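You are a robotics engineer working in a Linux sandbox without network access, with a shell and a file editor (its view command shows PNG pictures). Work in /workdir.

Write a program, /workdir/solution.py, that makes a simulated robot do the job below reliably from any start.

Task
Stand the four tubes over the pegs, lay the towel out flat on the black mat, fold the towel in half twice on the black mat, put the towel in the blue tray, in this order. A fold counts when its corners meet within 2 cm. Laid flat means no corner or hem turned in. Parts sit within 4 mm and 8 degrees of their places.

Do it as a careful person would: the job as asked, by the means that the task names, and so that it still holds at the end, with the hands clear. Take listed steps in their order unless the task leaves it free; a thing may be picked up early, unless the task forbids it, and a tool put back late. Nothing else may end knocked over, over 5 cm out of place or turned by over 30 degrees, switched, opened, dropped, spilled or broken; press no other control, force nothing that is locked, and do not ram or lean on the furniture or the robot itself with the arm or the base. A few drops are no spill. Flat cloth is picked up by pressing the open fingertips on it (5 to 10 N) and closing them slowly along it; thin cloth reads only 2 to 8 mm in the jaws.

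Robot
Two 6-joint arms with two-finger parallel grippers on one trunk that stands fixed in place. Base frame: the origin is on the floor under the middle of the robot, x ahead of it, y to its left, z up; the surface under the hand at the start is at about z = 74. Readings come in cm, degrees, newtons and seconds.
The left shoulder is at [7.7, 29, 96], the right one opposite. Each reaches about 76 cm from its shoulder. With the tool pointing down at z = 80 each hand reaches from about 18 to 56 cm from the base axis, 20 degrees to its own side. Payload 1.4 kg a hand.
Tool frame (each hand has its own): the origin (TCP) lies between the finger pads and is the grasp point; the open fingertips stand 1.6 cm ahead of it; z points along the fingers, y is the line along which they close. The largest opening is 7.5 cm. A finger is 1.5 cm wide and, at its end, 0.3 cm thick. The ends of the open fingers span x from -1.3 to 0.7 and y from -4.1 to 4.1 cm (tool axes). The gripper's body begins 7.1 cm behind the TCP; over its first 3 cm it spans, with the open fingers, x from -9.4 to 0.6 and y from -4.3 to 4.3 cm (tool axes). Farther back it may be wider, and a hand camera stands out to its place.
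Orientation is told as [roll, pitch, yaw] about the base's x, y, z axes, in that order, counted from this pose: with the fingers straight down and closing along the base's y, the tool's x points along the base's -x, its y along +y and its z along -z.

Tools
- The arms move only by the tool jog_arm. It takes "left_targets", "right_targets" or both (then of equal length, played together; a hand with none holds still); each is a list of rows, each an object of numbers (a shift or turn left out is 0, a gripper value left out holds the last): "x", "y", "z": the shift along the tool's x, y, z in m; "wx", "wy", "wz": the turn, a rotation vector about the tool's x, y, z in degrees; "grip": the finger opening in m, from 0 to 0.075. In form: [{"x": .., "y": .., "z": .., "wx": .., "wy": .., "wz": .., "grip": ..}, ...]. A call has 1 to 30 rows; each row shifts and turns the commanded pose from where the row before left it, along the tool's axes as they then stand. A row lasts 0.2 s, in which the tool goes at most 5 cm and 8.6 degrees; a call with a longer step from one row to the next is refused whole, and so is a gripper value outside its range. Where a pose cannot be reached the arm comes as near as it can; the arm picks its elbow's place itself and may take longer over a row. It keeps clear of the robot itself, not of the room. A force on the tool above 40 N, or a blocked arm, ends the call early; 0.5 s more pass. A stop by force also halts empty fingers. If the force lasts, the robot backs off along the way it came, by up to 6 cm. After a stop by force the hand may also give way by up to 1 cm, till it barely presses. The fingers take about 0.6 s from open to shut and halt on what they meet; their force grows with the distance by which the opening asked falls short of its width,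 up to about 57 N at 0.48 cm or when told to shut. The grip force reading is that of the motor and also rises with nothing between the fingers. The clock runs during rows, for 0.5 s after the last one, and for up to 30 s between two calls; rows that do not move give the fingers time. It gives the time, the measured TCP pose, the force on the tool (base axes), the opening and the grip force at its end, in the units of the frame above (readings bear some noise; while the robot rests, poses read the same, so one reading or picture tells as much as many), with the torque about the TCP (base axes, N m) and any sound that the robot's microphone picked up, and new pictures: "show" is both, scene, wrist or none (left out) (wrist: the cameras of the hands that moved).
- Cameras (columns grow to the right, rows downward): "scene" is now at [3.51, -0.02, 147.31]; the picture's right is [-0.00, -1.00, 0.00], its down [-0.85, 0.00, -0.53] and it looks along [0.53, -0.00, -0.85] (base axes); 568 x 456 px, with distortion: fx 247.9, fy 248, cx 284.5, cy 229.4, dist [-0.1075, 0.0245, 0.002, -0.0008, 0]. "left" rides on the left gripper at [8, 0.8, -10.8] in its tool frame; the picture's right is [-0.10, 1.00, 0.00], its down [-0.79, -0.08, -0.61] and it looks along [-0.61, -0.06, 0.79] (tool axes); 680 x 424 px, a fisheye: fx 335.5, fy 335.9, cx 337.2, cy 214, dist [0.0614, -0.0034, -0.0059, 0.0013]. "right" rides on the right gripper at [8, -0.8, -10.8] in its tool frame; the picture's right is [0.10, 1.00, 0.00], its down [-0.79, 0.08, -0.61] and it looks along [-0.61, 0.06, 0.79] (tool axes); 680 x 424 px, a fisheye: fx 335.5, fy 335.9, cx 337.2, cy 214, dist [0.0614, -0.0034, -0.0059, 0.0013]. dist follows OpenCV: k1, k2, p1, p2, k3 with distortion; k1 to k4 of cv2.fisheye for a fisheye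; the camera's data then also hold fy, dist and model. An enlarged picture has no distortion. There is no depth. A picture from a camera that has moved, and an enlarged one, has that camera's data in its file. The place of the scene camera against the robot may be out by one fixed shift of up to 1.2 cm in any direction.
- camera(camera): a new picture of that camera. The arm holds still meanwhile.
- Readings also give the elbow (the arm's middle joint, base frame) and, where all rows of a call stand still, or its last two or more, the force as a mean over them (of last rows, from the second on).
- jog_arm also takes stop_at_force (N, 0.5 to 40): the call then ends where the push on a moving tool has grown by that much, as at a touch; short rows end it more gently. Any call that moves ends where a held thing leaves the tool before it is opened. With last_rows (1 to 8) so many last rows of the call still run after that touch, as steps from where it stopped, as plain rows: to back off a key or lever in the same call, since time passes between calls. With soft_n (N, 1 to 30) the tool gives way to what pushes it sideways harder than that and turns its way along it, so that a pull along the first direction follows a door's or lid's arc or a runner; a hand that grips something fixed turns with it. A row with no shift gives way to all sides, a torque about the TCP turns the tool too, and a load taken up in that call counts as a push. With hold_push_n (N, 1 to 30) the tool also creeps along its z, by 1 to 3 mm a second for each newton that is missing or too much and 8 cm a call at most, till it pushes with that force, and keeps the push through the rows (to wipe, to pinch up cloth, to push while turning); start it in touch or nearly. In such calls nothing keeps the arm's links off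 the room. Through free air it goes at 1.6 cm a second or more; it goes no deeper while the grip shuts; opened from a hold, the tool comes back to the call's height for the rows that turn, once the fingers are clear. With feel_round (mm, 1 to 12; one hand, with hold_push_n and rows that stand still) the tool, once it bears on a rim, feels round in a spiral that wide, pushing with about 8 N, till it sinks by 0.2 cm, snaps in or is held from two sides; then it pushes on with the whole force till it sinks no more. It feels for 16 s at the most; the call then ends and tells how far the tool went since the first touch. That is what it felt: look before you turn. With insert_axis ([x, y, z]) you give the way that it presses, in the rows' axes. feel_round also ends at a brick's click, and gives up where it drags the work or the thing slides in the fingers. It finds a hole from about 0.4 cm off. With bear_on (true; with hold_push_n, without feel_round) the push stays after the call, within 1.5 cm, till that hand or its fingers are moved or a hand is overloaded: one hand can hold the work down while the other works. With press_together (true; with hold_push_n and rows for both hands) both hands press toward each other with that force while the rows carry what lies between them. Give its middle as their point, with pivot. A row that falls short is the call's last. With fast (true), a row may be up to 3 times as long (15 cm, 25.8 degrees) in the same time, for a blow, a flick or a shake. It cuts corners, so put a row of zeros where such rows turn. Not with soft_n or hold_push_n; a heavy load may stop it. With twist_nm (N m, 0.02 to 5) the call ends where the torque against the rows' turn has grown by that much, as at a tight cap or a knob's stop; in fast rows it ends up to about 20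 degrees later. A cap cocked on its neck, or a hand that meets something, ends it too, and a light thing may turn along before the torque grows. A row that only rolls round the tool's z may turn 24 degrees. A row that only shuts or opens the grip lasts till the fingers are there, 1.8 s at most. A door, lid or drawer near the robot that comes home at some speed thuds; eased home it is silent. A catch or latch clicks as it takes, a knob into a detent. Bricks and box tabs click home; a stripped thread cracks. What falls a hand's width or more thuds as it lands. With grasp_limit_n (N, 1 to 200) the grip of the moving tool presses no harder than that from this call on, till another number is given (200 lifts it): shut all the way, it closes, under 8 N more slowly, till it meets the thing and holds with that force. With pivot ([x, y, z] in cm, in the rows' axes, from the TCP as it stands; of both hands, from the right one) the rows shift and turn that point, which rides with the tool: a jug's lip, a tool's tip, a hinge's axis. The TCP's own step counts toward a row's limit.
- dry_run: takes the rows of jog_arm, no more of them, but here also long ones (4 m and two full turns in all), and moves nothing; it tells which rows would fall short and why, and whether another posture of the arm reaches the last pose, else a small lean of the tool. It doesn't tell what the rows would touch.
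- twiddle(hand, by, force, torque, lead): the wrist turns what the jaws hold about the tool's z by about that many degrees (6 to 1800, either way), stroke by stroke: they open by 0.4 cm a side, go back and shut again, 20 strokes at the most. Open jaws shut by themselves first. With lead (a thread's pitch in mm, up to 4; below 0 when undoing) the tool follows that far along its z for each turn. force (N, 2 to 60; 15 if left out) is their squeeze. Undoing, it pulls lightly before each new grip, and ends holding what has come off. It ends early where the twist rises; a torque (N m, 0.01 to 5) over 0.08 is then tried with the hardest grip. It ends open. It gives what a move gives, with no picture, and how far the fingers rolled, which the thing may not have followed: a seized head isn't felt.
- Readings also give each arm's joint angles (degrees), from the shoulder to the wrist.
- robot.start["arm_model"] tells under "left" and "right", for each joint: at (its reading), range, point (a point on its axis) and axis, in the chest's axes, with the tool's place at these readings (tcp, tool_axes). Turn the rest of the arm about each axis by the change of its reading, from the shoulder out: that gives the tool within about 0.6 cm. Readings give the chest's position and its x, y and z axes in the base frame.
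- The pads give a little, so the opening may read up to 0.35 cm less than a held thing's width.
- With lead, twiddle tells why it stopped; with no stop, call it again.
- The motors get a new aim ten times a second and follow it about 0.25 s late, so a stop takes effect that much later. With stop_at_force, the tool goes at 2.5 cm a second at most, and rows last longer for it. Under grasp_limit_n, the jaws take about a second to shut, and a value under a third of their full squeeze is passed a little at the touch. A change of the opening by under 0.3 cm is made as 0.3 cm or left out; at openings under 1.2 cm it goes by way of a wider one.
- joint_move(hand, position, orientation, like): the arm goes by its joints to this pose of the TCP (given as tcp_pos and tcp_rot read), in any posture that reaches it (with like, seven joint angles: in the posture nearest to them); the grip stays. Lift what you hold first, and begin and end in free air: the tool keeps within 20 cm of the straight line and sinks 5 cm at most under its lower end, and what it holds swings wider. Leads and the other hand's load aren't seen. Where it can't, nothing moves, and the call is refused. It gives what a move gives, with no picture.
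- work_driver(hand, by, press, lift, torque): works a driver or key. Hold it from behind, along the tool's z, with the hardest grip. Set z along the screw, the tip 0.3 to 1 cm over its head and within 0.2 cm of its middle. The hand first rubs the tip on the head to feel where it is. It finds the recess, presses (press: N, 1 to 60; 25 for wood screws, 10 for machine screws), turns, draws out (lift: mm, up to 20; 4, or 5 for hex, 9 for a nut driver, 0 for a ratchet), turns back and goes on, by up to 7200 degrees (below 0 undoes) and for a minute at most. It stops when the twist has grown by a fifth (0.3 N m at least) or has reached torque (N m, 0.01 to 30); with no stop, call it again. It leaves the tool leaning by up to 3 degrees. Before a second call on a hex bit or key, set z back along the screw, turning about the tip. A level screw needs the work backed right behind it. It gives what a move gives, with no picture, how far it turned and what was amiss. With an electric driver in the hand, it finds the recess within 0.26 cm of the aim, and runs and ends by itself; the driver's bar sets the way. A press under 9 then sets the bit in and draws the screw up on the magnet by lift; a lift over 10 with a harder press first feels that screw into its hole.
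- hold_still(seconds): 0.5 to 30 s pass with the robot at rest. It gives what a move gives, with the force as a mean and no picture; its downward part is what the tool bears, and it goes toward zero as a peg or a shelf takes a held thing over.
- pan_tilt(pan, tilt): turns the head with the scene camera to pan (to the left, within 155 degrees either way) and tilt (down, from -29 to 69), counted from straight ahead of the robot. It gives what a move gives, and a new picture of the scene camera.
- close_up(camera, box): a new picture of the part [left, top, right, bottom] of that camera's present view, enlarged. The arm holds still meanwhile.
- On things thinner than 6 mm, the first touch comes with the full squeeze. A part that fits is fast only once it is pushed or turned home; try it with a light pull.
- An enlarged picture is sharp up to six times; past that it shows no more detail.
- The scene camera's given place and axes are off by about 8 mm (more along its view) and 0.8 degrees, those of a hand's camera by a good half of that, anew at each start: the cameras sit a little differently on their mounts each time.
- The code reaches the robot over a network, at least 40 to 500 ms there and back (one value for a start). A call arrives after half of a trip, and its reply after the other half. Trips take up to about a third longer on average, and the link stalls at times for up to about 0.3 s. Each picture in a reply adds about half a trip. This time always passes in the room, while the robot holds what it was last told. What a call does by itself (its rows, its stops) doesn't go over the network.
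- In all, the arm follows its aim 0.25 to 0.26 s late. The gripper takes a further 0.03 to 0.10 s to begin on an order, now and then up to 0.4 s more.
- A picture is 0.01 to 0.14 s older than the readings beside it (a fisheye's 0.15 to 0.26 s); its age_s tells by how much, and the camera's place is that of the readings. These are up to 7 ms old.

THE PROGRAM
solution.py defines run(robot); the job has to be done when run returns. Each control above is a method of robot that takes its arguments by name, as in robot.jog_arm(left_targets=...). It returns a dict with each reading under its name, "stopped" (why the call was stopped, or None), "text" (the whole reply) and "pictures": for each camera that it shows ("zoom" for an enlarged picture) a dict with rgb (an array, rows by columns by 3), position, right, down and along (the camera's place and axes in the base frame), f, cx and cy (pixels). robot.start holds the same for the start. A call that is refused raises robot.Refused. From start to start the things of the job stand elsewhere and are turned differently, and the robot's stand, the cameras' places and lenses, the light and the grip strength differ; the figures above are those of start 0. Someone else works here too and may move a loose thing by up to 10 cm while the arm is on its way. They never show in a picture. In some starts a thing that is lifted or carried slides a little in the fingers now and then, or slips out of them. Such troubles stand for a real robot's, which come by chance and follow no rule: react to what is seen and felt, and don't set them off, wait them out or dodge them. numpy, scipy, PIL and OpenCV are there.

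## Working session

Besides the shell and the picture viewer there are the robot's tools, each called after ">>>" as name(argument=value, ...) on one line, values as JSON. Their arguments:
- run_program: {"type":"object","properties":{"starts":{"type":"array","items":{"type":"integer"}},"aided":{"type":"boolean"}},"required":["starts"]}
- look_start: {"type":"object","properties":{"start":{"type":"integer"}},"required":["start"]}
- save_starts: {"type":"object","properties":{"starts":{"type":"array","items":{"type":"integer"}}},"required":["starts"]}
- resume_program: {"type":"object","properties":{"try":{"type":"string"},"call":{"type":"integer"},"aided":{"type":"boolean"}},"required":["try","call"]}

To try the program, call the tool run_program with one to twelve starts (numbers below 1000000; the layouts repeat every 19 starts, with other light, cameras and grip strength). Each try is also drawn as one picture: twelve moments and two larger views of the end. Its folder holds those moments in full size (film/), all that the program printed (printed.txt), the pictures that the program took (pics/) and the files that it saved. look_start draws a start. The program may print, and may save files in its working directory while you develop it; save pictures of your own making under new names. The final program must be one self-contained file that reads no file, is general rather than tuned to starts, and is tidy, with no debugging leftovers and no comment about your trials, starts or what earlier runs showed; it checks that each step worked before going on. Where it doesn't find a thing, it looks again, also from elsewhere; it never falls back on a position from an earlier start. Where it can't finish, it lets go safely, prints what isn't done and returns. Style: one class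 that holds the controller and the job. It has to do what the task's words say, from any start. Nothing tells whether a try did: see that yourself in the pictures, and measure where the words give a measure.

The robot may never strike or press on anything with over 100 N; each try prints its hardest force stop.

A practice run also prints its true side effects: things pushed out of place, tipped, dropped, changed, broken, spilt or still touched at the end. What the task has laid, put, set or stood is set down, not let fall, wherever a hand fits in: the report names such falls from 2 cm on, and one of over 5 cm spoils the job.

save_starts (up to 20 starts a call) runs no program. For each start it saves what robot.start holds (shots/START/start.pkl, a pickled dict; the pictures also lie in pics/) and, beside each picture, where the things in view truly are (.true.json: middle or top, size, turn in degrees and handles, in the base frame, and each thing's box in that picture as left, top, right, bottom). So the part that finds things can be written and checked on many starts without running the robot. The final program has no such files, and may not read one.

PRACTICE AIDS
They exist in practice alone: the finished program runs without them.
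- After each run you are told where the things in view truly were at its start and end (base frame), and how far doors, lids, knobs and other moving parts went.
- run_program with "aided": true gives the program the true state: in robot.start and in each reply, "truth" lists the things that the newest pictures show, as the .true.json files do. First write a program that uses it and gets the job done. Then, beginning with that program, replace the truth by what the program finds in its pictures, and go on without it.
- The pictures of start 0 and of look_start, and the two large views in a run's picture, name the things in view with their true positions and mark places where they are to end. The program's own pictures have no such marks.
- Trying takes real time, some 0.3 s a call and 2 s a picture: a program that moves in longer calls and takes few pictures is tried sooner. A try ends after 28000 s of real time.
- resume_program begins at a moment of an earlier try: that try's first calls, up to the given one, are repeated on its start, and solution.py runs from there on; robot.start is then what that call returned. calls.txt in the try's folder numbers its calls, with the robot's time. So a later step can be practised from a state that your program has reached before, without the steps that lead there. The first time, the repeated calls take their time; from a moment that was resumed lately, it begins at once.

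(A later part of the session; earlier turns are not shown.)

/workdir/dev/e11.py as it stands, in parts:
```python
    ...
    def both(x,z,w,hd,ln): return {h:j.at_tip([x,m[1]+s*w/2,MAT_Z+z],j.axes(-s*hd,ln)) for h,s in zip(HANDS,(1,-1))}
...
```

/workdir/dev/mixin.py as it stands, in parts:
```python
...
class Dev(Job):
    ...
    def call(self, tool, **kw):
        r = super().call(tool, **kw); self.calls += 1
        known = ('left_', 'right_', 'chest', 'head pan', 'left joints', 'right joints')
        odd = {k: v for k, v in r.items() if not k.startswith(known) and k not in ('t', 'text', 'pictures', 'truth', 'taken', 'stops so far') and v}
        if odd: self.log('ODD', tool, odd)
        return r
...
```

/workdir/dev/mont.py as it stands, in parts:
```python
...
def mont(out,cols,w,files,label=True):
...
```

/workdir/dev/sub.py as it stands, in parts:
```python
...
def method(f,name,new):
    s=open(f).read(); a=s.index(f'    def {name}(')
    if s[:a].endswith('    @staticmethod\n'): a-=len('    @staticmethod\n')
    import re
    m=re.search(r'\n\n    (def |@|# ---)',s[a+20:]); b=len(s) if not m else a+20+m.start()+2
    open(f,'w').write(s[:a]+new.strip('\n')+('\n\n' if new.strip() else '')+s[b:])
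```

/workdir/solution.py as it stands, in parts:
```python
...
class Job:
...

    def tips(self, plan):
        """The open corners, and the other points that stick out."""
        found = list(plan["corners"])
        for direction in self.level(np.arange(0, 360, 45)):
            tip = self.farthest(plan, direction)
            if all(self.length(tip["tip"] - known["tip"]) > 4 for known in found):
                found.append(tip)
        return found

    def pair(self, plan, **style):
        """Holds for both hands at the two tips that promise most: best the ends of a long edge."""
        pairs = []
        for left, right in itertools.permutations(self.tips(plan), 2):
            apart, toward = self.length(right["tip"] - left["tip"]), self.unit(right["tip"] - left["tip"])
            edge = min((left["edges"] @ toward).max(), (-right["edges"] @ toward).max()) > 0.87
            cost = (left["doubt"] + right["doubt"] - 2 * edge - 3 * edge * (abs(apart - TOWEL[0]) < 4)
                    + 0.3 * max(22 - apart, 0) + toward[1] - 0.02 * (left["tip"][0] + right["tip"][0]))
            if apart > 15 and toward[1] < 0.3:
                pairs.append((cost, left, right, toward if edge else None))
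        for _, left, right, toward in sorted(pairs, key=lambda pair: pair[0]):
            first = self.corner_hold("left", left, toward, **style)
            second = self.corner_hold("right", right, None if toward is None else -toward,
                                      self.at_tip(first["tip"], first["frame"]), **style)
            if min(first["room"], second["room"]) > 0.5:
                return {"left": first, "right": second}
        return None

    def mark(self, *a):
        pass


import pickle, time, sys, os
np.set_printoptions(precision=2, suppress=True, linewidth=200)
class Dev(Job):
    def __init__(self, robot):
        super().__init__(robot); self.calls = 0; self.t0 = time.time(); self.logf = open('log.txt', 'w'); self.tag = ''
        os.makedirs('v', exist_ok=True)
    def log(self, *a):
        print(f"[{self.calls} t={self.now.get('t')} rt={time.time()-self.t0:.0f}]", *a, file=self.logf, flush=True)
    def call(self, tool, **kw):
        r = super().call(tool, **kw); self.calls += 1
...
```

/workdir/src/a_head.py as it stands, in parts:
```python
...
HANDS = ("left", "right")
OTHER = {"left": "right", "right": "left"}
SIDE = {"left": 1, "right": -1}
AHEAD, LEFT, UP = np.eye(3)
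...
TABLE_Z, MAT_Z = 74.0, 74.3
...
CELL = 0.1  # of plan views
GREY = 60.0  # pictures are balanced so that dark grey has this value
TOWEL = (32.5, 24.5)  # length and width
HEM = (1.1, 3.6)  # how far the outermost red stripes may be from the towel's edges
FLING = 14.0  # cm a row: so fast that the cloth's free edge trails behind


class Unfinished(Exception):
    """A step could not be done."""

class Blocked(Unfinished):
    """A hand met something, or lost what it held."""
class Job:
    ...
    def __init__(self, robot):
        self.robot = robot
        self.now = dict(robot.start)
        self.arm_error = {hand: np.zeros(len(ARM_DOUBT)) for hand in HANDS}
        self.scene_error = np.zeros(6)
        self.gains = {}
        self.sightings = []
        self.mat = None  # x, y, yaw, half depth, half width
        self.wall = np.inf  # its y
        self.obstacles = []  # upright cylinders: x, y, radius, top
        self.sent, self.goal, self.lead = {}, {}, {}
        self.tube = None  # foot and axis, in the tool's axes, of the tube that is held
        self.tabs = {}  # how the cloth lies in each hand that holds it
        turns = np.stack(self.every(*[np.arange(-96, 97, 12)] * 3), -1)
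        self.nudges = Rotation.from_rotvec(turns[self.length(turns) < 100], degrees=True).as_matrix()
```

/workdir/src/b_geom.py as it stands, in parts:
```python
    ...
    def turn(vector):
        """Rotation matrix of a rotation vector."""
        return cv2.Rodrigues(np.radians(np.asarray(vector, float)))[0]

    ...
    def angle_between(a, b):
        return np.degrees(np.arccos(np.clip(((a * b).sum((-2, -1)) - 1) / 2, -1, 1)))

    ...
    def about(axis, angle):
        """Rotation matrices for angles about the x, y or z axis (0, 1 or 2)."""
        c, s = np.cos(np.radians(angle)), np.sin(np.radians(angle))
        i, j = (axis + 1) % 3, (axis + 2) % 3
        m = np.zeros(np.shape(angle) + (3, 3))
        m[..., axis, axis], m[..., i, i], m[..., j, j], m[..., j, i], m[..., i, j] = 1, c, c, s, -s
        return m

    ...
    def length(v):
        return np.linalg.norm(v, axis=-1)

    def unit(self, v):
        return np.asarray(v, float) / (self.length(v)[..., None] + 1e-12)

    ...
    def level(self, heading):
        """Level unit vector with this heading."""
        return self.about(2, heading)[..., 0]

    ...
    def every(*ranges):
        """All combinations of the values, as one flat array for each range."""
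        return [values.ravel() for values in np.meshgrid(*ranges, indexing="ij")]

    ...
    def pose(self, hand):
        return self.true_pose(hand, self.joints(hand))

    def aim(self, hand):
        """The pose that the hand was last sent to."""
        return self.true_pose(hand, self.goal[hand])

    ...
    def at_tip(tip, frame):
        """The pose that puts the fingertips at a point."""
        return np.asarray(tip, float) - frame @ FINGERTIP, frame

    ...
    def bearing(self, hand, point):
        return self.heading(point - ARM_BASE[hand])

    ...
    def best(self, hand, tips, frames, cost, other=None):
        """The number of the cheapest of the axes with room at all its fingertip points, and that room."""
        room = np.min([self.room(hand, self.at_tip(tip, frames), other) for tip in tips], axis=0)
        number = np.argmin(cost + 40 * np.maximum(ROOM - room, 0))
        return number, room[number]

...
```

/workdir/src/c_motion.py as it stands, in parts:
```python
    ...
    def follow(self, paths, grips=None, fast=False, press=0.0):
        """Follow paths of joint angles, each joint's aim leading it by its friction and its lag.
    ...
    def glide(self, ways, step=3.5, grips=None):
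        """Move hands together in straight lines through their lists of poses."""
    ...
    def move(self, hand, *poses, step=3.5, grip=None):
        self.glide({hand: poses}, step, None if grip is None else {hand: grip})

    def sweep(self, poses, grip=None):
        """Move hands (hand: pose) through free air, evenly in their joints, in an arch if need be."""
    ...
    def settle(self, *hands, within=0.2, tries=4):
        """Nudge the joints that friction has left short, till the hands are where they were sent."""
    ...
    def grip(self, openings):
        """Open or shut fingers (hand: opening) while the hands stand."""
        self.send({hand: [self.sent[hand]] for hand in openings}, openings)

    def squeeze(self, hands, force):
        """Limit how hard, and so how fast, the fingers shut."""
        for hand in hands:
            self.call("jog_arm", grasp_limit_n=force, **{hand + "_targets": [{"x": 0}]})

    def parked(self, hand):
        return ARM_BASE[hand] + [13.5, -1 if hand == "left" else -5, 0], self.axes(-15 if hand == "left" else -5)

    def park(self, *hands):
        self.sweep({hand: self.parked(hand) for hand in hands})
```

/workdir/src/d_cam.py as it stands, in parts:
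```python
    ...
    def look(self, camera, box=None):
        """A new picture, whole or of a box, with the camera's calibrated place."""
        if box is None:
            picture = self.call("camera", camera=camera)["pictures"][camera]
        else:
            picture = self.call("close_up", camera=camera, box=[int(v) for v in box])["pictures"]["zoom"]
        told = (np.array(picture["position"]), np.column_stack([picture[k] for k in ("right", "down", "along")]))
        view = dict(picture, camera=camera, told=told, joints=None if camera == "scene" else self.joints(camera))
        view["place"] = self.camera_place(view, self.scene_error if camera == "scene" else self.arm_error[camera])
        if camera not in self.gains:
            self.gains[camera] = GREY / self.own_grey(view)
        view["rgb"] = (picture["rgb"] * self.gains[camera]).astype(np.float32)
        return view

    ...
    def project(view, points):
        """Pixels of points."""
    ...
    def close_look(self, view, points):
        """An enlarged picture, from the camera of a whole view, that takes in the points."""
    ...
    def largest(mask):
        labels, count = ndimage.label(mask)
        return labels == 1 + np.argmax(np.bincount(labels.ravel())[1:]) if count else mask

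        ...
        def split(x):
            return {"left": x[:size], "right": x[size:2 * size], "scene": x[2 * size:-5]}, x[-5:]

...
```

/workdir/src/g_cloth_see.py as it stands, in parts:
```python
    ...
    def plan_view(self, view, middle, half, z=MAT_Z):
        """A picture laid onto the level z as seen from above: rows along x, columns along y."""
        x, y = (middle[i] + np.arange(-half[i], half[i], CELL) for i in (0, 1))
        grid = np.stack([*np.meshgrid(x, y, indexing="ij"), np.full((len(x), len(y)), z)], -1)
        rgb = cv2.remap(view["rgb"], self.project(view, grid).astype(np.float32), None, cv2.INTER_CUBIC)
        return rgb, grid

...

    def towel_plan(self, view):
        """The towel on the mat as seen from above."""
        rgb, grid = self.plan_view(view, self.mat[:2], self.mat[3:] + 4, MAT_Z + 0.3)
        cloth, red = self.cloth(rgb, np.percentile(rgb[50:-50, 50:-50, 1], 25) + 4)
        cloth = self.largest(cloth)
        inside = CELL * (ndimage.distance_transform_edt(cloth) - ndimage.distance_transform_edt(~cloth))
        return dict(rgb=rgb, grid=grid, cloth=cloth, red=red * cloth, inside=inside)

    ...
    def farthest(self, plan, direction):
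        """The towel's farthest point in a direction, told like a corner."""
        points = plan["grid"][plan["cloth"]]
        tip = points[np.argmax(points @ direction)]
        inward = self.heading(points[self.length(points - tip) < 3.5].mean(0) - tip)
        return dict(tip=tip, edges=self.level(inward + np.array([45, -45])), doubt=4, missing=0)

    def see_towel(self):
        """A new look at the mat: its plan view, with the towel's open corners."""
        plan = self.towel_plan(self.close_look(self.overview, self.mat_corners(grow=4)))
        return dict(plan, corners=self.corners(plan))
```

```bash
cd /workdir; cat > src/h_cloth.py <<'EOF'
    # ---------------------------------------------------------- handling the towel

    def hold(self, hand, spot, inward, offs=(0, -10, 10), opening=3.5, other=None, edges=None):
        """How to pinch the cloth at its edge: one fingertip lands just inward of a spot, the other beside the cloth.

        offs are the turns that the pinch may have.  edges, at a corner, are the directions of
        the edge that is to be stretched between the hands and of the other one.
        """
        off, flip, lean = self.every(offs, (90, -90), range(-30, 61, 10))
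        heading = self.heading(inward) + off
        inward = self.level(heading)
        dips = Rotation.from_rotvec(1.5 * np.cross(inward, UP), degrees=True).as_matrix()
        frames = dips @ self.axes(heading + flip, lean)
        tips = np.r_[spot[:2], MAT_Z] + (1.3 - opening / 2) * inward
        cost = 0.3 * np.abs(lean) + 0.4 * np.abs(off) - 5 * self.level(heading + flip) @ self.level(self.bearing(hand, spot))
        if edges is not None:
            cost += 30 * (frames[..., 0] @ (edges[0] - edges[1]) > 0)
        i, room = self.best(hand, [tips, tips + 7 * UP], frames, cost, other)
        tab = None if edges is None else edges @ self.turn(90 * np.cross(inward[i], UP)) @ frames[i]
        return dict(tip=tips[i], frame=frames[i], room=room, opening=opening, inward=inward[i], tab=tab)

    def corner_hold(self, hand, corner, toward=None, other=None, bite=1.3):
        """How to pinch a corner; toward is the direction of its edge to the other hand, if that is known."""
        edges = corner["edges"]
        spot, opening = corner["tip"] + bite * edges.sum(0), bite + 2.7
        if toward is None:
            return self.hold(hand, spot, edges.sum(0), range(-45, 46, 15), opening, other)
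        edges = edges[np.argsort(-edges @ toward)]
        return self.hold(hand, spot, edges[1], np.arange(0, 91, 15) * np.cross(edges[1], edges[0])[2], opening, other, edges)

    def pinch(self, holds):
        """Press the open fingertips down, close them slowly and lift a little; True if all hands then hold cloth."""
        def above(height):
            return {hand: self.at_tip(hold["tip"] + height * UP, hold["frame"]) for hand, hold in holds.items()}

        self.sweep(above(7), grip=max(hold["opening"] for hold in holds.values()))
        self.glide({hand: [pose] for hand, pose in above(1.2).items()}, step=2.5)
        self.settle(*holds, within=0.25, tries=3)
        self.glide({hand: [pose] for hand, pose in above(0).items()}, step=0.7)
        self.follow({hand: [self.goal[hand]] for hand in holds}, press=10)
        self.squeeze(holds, 7.5)
        self.grip(dict.fromkeys(holds, 0))
        self.squeeze(holds, 200)
        self.tabs.update({hand: hold["tab"] for hand, hold in holds.items()})
        self.glide({hand: [self.at_tip(self.tip(hand) + 2 * UP, hold["frame"])] for hand, hold in holds.items()}, step=1.5)
        return all(map(self.holding, holds))

    def holding(self, hand):
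        return hand in self.tabs and 0.05 < self.now[hand + "_width"] < 2.4

    def lead_tips(self, ways, step=3.5):
        """Lead fingertips through points with axes near to wanted ones (hand: list of both)."""
        at = {hand: self.aim(hand) for hand in ways}
        poses = {hand: [] for hand in ways}
        for stage in zip(*ways.values()):
            at = {hand: self.at_tip(tip, at[hand][1]) for hand, (tip, _) in zip(ways, stage)}
            for hand, (tip, frame) in zip(ways, stage):
                at[hand] = self.easy(hand, tip, frame, at[hand][1], at.get(OTHER[hand]))
                poses[hand].append(at[hand])
        self.glide(poses, step)

    def let_go(self, outward, low=0.4):
        """Open the fingers a little and stroke the pinched edges flat, outward (hand: direction) and that low; park."""
        self.grip(dict.fromkeys(outward, 1.5))
        ways = {}
        for hand, out in outward.items():
            start, frame = np.r_[self.tip(hand)[:2], MAT_Z], self.aim(hand)[1]
            strokes = ((0.7, low + 0.3), (1.8, low), (3.5, low), (4, 3), (2.5, 10))
            ways[hand] = [(start + far * out + height * UP, frame) for far, height in strokes]
            self.tabs.pop(hand, None)
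        self.lead_tips({hand: way[:-1] for hand, way in ways.items()}, step=1)
        self.lead_tips({hand: way[-1:] for hand, way in ways.items()})
        self.park(*outward)

    def put_down(self):
        """After a mishap: lower what is still held onto the mat, let go of it and park."""
        for hand in sorted(HANDS, key=self.holding):
            if self.holding(hand) and self.tip(hand)[2] > MAT_Z + 4:
                with contextlib.suppress(Blocked):
                    self.carry({held: [[*self.mat[:2], MAT_Z + 2.5] + 12 * SIDE[held] * LEFT]
                                for held in filter(self.holding, HANDS)}, 0)
            self.tabs.pop(hand, None)
            with contextlib.suppress(Blocked):
                self.grip({hand: 3.5})
                self.lead_tips({hand: [(np.maximum(self.tip(hand), [27, -99, MAT_Z + 12]), self.aim(hand)[1])]}, step=2)
            with contextlib.suppress(Blocked):
                self.park(hand)

    # --------------------------------------------------------- spreading the towel

    def carry(self, ways, tilts, yaw=0.0, step=3.5):
        """Lead the fingertips through points (hand: list), the cloth leaving the jaws tilted that far toward a yaw."""
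        def axes(hand, tilt):
            tab = self.tabs[hand]
            if tab is None:
                tab = np.array([[0.87, 0, 0.5], [-0.5, 0, 0.87]]) * [-1, 1, 1]
            sheet = np.array([-SIDE[hand] * LEFT, -UP]) @ (self.about(2, yaw) @ self.about(1, -tilt)).T
            return Rotation.align_vectors(sheet, tab)[0].as_matrix()

        self.lead_tips({hand: [(tip, axes(hand, tilt)) for tip, tilt in zip(tips, np.broadcast_to(tilts, len(tips)))]
                        for hand, tips in ways.items()}, step)

    def span(self):
        return self.length(self.tip("left") - self.tip("right"))

    def abreast(self, middles, width, yaw=0.0):
        """Ways for both hands, that far apart, about a way of the middle between them."""
        return {hand: np.array(middles) + SIDE[hand] * width / 2 * self.level(yaw + 90) for hand in HANDS}

    def home(self):
        """Where the middle of the spread towel's near edge belongs: on the mat, and in good reach."""
        return np.array([np.clip(43.5, self.mat[0] - 2.5, self.mat[0] + 2.7) - TOWEL[1] / 2,
                         np.clip(2, self.mat[1] - 2, self.mat[1] + 2), MAT_Z])

    def hang(self):
        """Lift the cloth that both hands hold clear of the mat and stretch it; gives the length between them."""
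        width = np.clip(self.span() - 3, 17, 27)
        top = np.array([52, self.home()[1], MAT_Z + TOWEL[0] + 4])
        self.carry({hand: [self.tip(hand) + 14 * UP, way[0]] for hand, way in self.abreast([top], width).items()}, (0, 20))
        while width - self.span() < 1.2 and width < 44 and all(map(self.holding, HANDS)):
            width += 2
            self.carry(self.abreast([top], width), 20, step=1)
        return self.span()

    def lay(self, width):
        """Fling the cloth that hangs from both hands onto the mat, toward the robot, and let go.

        Held by a short edge it is laid askew, which brings a long edge into reach.
        """
        near, depth, yaw = self.home() + AHEAD, TOWEL[1], 0
        if width < 27:
            near, depth, yaw = np.array([34, self.mat[1] - 6, MAT_Z]), TOWEL[0] - 2, 25
        away = self.level(yaw)
        self.carry(self.abreast([near + (depth + 3) * away + (depth + 4) * UP], width, yaw), 20, yaw)
        self.call("hold_still", seconds=0.5)
        way = near + np.outer([0.9, 0.62, 0.32, 0.05], (depth + 3) * away) + np.outer([1.03, 0.75, 0.38, 0.11], depth * UP)
        self.carry(self.abreast(way, width, yaw), 30, yaw, FLING)
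        self.carry(self.abreast([near + 1.5 * UP], width, yaw), 40, yaw, 1.5)
        self.let_go(dict.fromkeys(HANDS, -away))

    def trail(self, hand):
        """Let the cloth hang from one hand, fling it onto the mat toward that hand's side, and let go."""
        way = np.array([[0, -12, 38], [0, -9, 35], [0, 0, 26], [0, 10, 16], [0, 16, 7], [0, 18, 2]]) * [1, SIDE[hand], 1]
        way = way + [min(self.mat[0] + 2, 45), self.mat[1], MAT_Z]
        self.tabs[hand] = None
        self.carry({hand: [np.r_[self.tip(hand)[:2], way[0, 2] - 6], way[0]]}, 30)
        self.call("hold_still", seconds=0.5)
        self.carry({hand: way[1:-1]}, 30, step=FLING)
        self.carry({hand: way[-1:]}, 10, step=1.5)
        self.let_go({hand: SIDE[hand] * LEFT}, low=1.0)

    def fetch_towel(self):
        """Grip the heaped towel wherever it lies, deeper till the fingers hold some of it, and trail it onto the mat."""
        spot = self.find_heap() + [-2, 0, 0] + self.dice.uniform(-2, 2, 3) * [1, 1, 0]
        hand = "left" if spot[1] > 0 else "right"
        heading, lean = self.every(self.bearing(hand, spot) + np.array([0, -20, 20]), range(0, 61, 10))
        frames, spot[2] = self.axes(heading, lean), TABLE_Z + 0.8
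        frame = frames[self.best(hand, [spot, spot + 10 * UP], frames, 0.3 * lean + 0.1 * np.abs(heading - heading[0]))[0]]
        self.sweep({hand: self.at_tip(spot + 11 * UP, frame)}, grip=2.5)
        self.tabs[hand] = None
        for height in (1.6, 0.8, 0):
            self.move(hand, self.at_tip(spot + (height + 2.5) * UP, frame), step=2, grip=2.5)
            self.settle(hand)
            self.move(hand, self.at_tip(spot + height * UP, frame), step=1.5)
            self.grip({hand: 0})
            if self.now[hand + "_width"] > 0.13:
                break
        self.move(hand, self.at_tip(spot + 11 * UP, frame))
        if not self.holding(hand):
            raise Blocked("the fingers got no hold of the towel")
        self.trail(hand)

    def pair(self, plan, bite):
        """Holds for both hands at the two tips that promise most: best the ends of a long edge."""
        pairs = []
        for left, right in itertools.permutations(self.tips(plan), 2):
            apart, toward = self.length(right["tip"] - left["tip"]), self.unit(right["tip"] - left["tip"])
            edge = min((left["edges"] @ toward).max(), (-right["edges"] @ toward).max()) > 0.87
            long = TOWEL[0] - 5 < apart < TOWEL[0] + 1.5
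            cost = (left["doubt"] + right["doubt"] - 2 * edge - long * (1 + 3 * edge) + 0.3 * max(22 - apart, 0)
                    + toward[1] - 0.03 * (left["tip"][0] + right["tip"][0]) + self.dice.uniform(0, 1))
            if apart > 15 and toward[1] < 0.3:
                pairs.append((cost, left, right, toward if edge else None))
        for _, left, right, toward in sorted(pairs, key=lambda pair: pair[0]):
            first = self.corner_hold("left", left, toward, bite=bite)
            second = self.corner_hold("right", right, None if toward is None else -toward,
                                      self.at_tip(first["tip"], first["frame"]), bite)
            if min(first["room"], second["room"]) > 0.5:
                return {"left": first, "right": second}
        return None

    def lay_anew(self, plan, misses):
        """Pick the towel up by two tips and lay it down again; True if both hands held it.

        misses tells how often in a row that has failed.
        """
        holds = self.pair(plan, 1.3 + 0.4 * (misses % 3)) if plan["area"] > 150 and misses < 4 else None
        if holds is None:
            self.fetch_towel()
            return True
        if self.pinch(holds):
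            width = self.hang()
            if all(map(self.holding, HANDS)):
                self.lay(width - 0.3)
                return True
        elif misses < 2 or not any(map(self.holding, HANDS)):
            self.let_go({hand: -hold["inward"] for hand, hold in holds.items()}, low=0.6)
            return False
        for hand in filter(self.holding, HANDS):
            self.tabs.pop(OTHER[hand])
            self.grip({OTHER[hand]: 3.5})
            self.move(OTHER[hand], (self.aim(OTHER[hand])[0] + 5 * UP, self.aim(OTHER[hand])[1]))
            self.park(OTHER[hand])
            self.trail(hand)
            return True
        raise Blocked("the towel slipped out of the fingers")

    def spread_towel(self):
        """Lay the towel anew till it is seen to lie flat on the mat; gives its corners."""
        misses = 0
        for passes in range(PASSES):
            plan = self.see_towel()
            corners = self.flat(plan, passes / PASSES)
            if corners is not None:
                return corners
            try:
                misses = 0 if self.lay_anew(plan, misses) else misses + 1
            except Blocked as trouble:
                print("while spreading the towel:", trouble)
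                self.put_down()
                misses += 1
        raise Unfinished("the towel would not lie flat")

    # ----------------------------------------------------------- folding the towel

    def pin(self, hand, spot, other):
        """Hold the cloth down at a spot with the shut fingers, clear of the other hand's pose."""
        heading, lean = self.every(self.bearing(hand, spot) + np.arange(-60, 61, 20), range(0, 41, 10))
        frames, cost = self.axes(heading, lean), 0.3 * np.abs(lean - 20) + 0.1 * np.abs(heading - heading.mean())
        frame = frames[self.best(hand, [spot, spot + 8 * UP], frames, cost, other)[0]]
        self.sweep({hand: self.at_tip(spot + 7 * UP, frame)}, grip=0)
        self.move(hand, self.at_tip(spot + 2 * UP, frame))
        self.move(hand, self.at_tip(spot + 0.2 * UP, frame), step=0.8)
        self.follow({hand: [self.goal[hand]]}, press=12)

    def unpin(self, hand):
        p, frame = self.aim(hand)
        self.move(hand, (p + 2 * UP, frame), (p + 9 * UP, frame))
        self.park(hand)

    def fold_over(self, holds, ends, tilt, low):
        """Lead the held edges in an arch to end points (hand: point), tilting the fingers back that far; let go."""
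        ways = {}
        for hand, hold in holds.items():
            way = ends[hand] - hold["tip"]
            ways[hand] = [(hold["tip"] + part * way + max(height * self.length(way), low + 0.5) * UP,
                           self.turn(tilted * tilt * np.cross(UP, self.unit(way))) @ hold["frame"])
                          for part, height, tilted in FOLD]
        self.lead_tips(ways, step=2)
        self.settle(*holds)
        if not all(map(self.holding, holds)):
            raise Blocked("the towel slipped out of the fingers")
        self.let_go({hand: self.unit(ends[hand] - hold["tip"]) for hand, hold in holds.items()}, low)

    def fold_first(self, corners):
        """Fold the far edge onto the near one, with a hand at each corner."""
        near, far = corners[:2], corners[2:]
        toward, along = self.unit((near - far).sum(0)), self.unit(far[1] - far[0])
        holds = {hand: self.hold(hand, corner + 1.2 * toward + 1.5 * SIDE[hand] * along, toward)
                 for hand, corner in zip(HANDS, far)}
        if not self.pinch(holds):
            self.let_go(dict.fromkeys(HANDS, -toward))
            return False
        apart = self.length(holds["left"]["tip"] - holds["right"]["tip"]) * self.unit(near[0] - near[1])
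        self.fold_over(holds, {hand: near.mean(0) + SIDE[hand] * apart / 2 - 1.8 * toward for hand in HANDS}, 30, 0.8)
        return True

    def fold_second(self, left, right):
        """Fold the left end onto the right one, given the corners at both."""
        along = self.unit(right - left)
        ahead = np.cross(UP, along)
        hold = self.hold("left", left + 4 * ahead + 1.9 * along, along, opening=4.2)
        self.pin("right", left + 0.7 * (right - left) + 6 * ahead, self.at_tip(hold["tip"], hold["frame"]))
        held = self.pinch({"left": hold})
        self.unpin("right")
        if not held:
            self.let_go({"left": -along}, low=0.8)
            return False
        self.fold_over({"left": hold}, {"left": right + 4 * ahead - 2.8 * along}, 10, 1.1)
        return True

EOF
python3 - <<'EOF'
import sys; sys.path.insert(0,'dev'); from sub import *
sub('src/a_head.py',"TOWEL = (32.5, 24.5)","TOWEL = (33.5, 25.5)")
sub('src/a_head.py',"FLING = 14.0  # cm a row: so fast that the cloth's free edge trails behind\n","""FLING = 14.0  # cm a row: so fast that the cloth's free edge trails behind
PASSES = 14  # how often the towel may be laid anew
# The arch of a fold: the part of the way, the height as a share of the way, the part of the last tilt.
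FOLD = ((0.1, 0.15, -0.3), (0.3, 0.34, 0), (0.5, 0.41, 0.35), (0.75, 0.28, 0.85), (0.95, 0.13, 1), (1, 0, 1))
""")
sub('src/a_head.py',"        self.tabs = {}  # how the cloth lies in each hand that holds it\n","        self.tabs = {}  # how the cloth lies in each hand that holds it\n        self.dice = np.random.default_rng(0)  # so that a step is not tried twice in the very same way\n")
method('src/b_geom.py','easy','''
    def easy(self, hand, tip, frame, before, other=None):
        """The fingertips at a point, with axes that have room and are near to the given ones and to those before."""
        frames = frame @ self.nudges
        cost = self.angle_between(frame, frames) + 0.5 * self.angle_between(before, frames)
        return self.at_tip(tip, frames[self.best(hand, [tip], frames, cost, other)[0]])
''')
sub('src/d_cam.py',"""        view["rgb"] = (picture["rgb"] * self.gains[camera]).astype(np.float32)""","""        gains = self.gains[camera]
        view["rgb"] = np.minimum(picture["rgb"] * gains, 255 * gains.min()).astype(np.float32)  # glare stays white""")
f='src/g_cloth_see.py'
method(f,'towel_plan','''
    def towel_plan(self, view, middle, half, z):
        """The towel, lying at about the height z, as seen from above."""
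        rgb, grid = self.plan_view(view, middle, half, z)
        cloth, red = self.cloth(rgb, np.percentile(rgb[50:-50, 50:-50, 1], 20) + 4)
        for x, y, *_ in self.obstacles:
            cloth &= self.length(grid[..., :2] - [x, y]) > 5.5
        cloth = self.largest(cloth)
        inside = CELL * (ndimage.distance_transform_edt(cloth) - ndimage.distance_transform_edt(~cloth))
        return dict(rgb=rgb, grid=grid, cloth=cloth, red=red * cloth, inside=inside, area=cloth.sum() * CELL ** 2)
''')
method(f,'see_towel','''
    def tips(self, plan):
        """The open corners, and the other points that stick out."""
        found = list(plan["corners"])
        for direction in self.level(np.arange(0, 360, 45)):
            tip = self.farthest(plan, direction)
            if all(self.length(tip["tip"] - known["tip"]) > 4 for known in found):
                found.append(tip)
        return found

    def see_towel(self, z=MAT_Z + 0.3):
        """A new look at the mat and the table beyond it: their plan view, with the towel's open corners."""
        middle, half = self.mat[:2] + [3, 0], self.mat[3:] + [6, 2.5]
        view = self.close_look(self.overview, [*middle, z] + np.stack(self.every((-1, 1), (-1, 1), [0]), -1) * [*half, 0])
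        plan = self.towel_plan(view, middle, half, z)
        return dict(plan, corners=self.corners(plan))

    def flat(self, plan, leeway):
        """The corners (near left and right, far left and right) if the towel lies flat and square on the mat."""
        whole = [corner["tip"] for corner in plan["corners"] if corner["missing"] < 0.8 + 0.6 * leeway]
        if len(whole) != 4 or plan["area"] < (1.004 - 0.015 * leeway) * TOWEL[0] * TOWEL[1]:
            return None
        near, far = np.split(np.array(sorted(whole, key=lambda tip: tip[0])), 2)
        corners = np.r_[near[np.argsort(-near[:, 1])], far[np.argsort(-far[:, 1])]] * [1, 1, 0] + MAT_Z * UP
        on_mat = np.all(np.abs((corners[:, :2] - self.mat[:2]) @ self.about(2, self.mat[2])[:2, :2]) < self.mat[3:] - 0.3)
        handy = corners[0, 1] - corners[1, 1] > 0.95 * TOWEL[0] and near[:, 0].min() > 26.5
        return corners if on_mat and handy else None

    def find_heap(self):
        """The middle of the heaped towel, known by its red stripes."""
        middle, half = np.array([50, self.mat[1] + 4, TABLE_Z + 2.5]), np.array([32, 45, 0])
        for shift in (0, 12, -12):
            view = self.close_look(self.overview, middle + np.stack(self.every((-1, 1), (-1, 1), [0]), -1) * half)
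            rgb, grid = self.plan_view(view, middle, half, middle[2])
            stripes = ndimage.binary_opening(self.cloth(rgb, GREY)[1] > 0.2) & (grid[..., 1] < self.wall)
            patch = self.largest(ndimage.distance_transform_edt(~stripes) < 2.5 / CELL) & stripes
            if patch.sum() * CELL ** 2 > 5:
                return np.median(grid[patch], axis=0)
            self.sweep({hand: (self.parked(hand)[0] + [6, shift - 12, 0], self.parked(hand)[1]) for hand in HANDS})
            self.call("hold_still", seconds=0.5)
        raise Unfinished("the towel was not found")
''')
EOF
grep -n "tab = np.array" old/src_062/h_cloth.py; cat > dev/t28.py <<'EOF'
import sys; sys.path.insert(0,'dev'); from off import *
ims=[]
for d in sorted(glob.glob('runs/055_*')):
    j=job(d[5:]); j.obstacles=[]; f=sorted(glob.glob(d+'/v/*scene_z.png'))[2]; v=view(f); j.close_look=lambda *a:v; j.overview=None
    t=[t for t in v['truth'] if t['name']=='towel'][0]; c=j.find_heap(); T=np.array(j.mat_true); cal=(np.array(t['centre'])-T)@j.turn([0,0,j.mat[2]]).T+[*j.mat[:2],MAT_Z]; print(d,c-cal)
    im=bgr(v); cv2.circle(im,ip(j.project(v,c)),4,(255,0,0),2); ims.append(im)
mont('pics/m.png',5,360,ims)
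EOF
python3 dev/t28.py
```

```text
55:            tab = np.array([[0, -SIDE[hand] * 0.87, 0.5], [0, SIDE[hand] * 0.5, 0.87]])Traceback (most recent call last):
  File "/workdir/dev/t28.py", line 5, in <module>
    t=[t for t in v['truth'] if t['name']=='towel'][0]; c=j.find_heap(); T=np.array(j.mat_true); cal=(np.array(t['centre'])-T)@j.turn([0,0,j.mat[2]]).T+[*j.mat[:2],MAT_Z]; print(d,c-cal)
                                                          ~~~~~~~~~~~^^
  File "<string>", line 1027, in find_heap
  File "<string>", line 376, in sweep
  File "<string>", line 341, in follow
  File "<string>", line 313, in send
  File "<string>", line 276, in call
AttributeError: 'R_' object has no attribute 'jog_arm'
```

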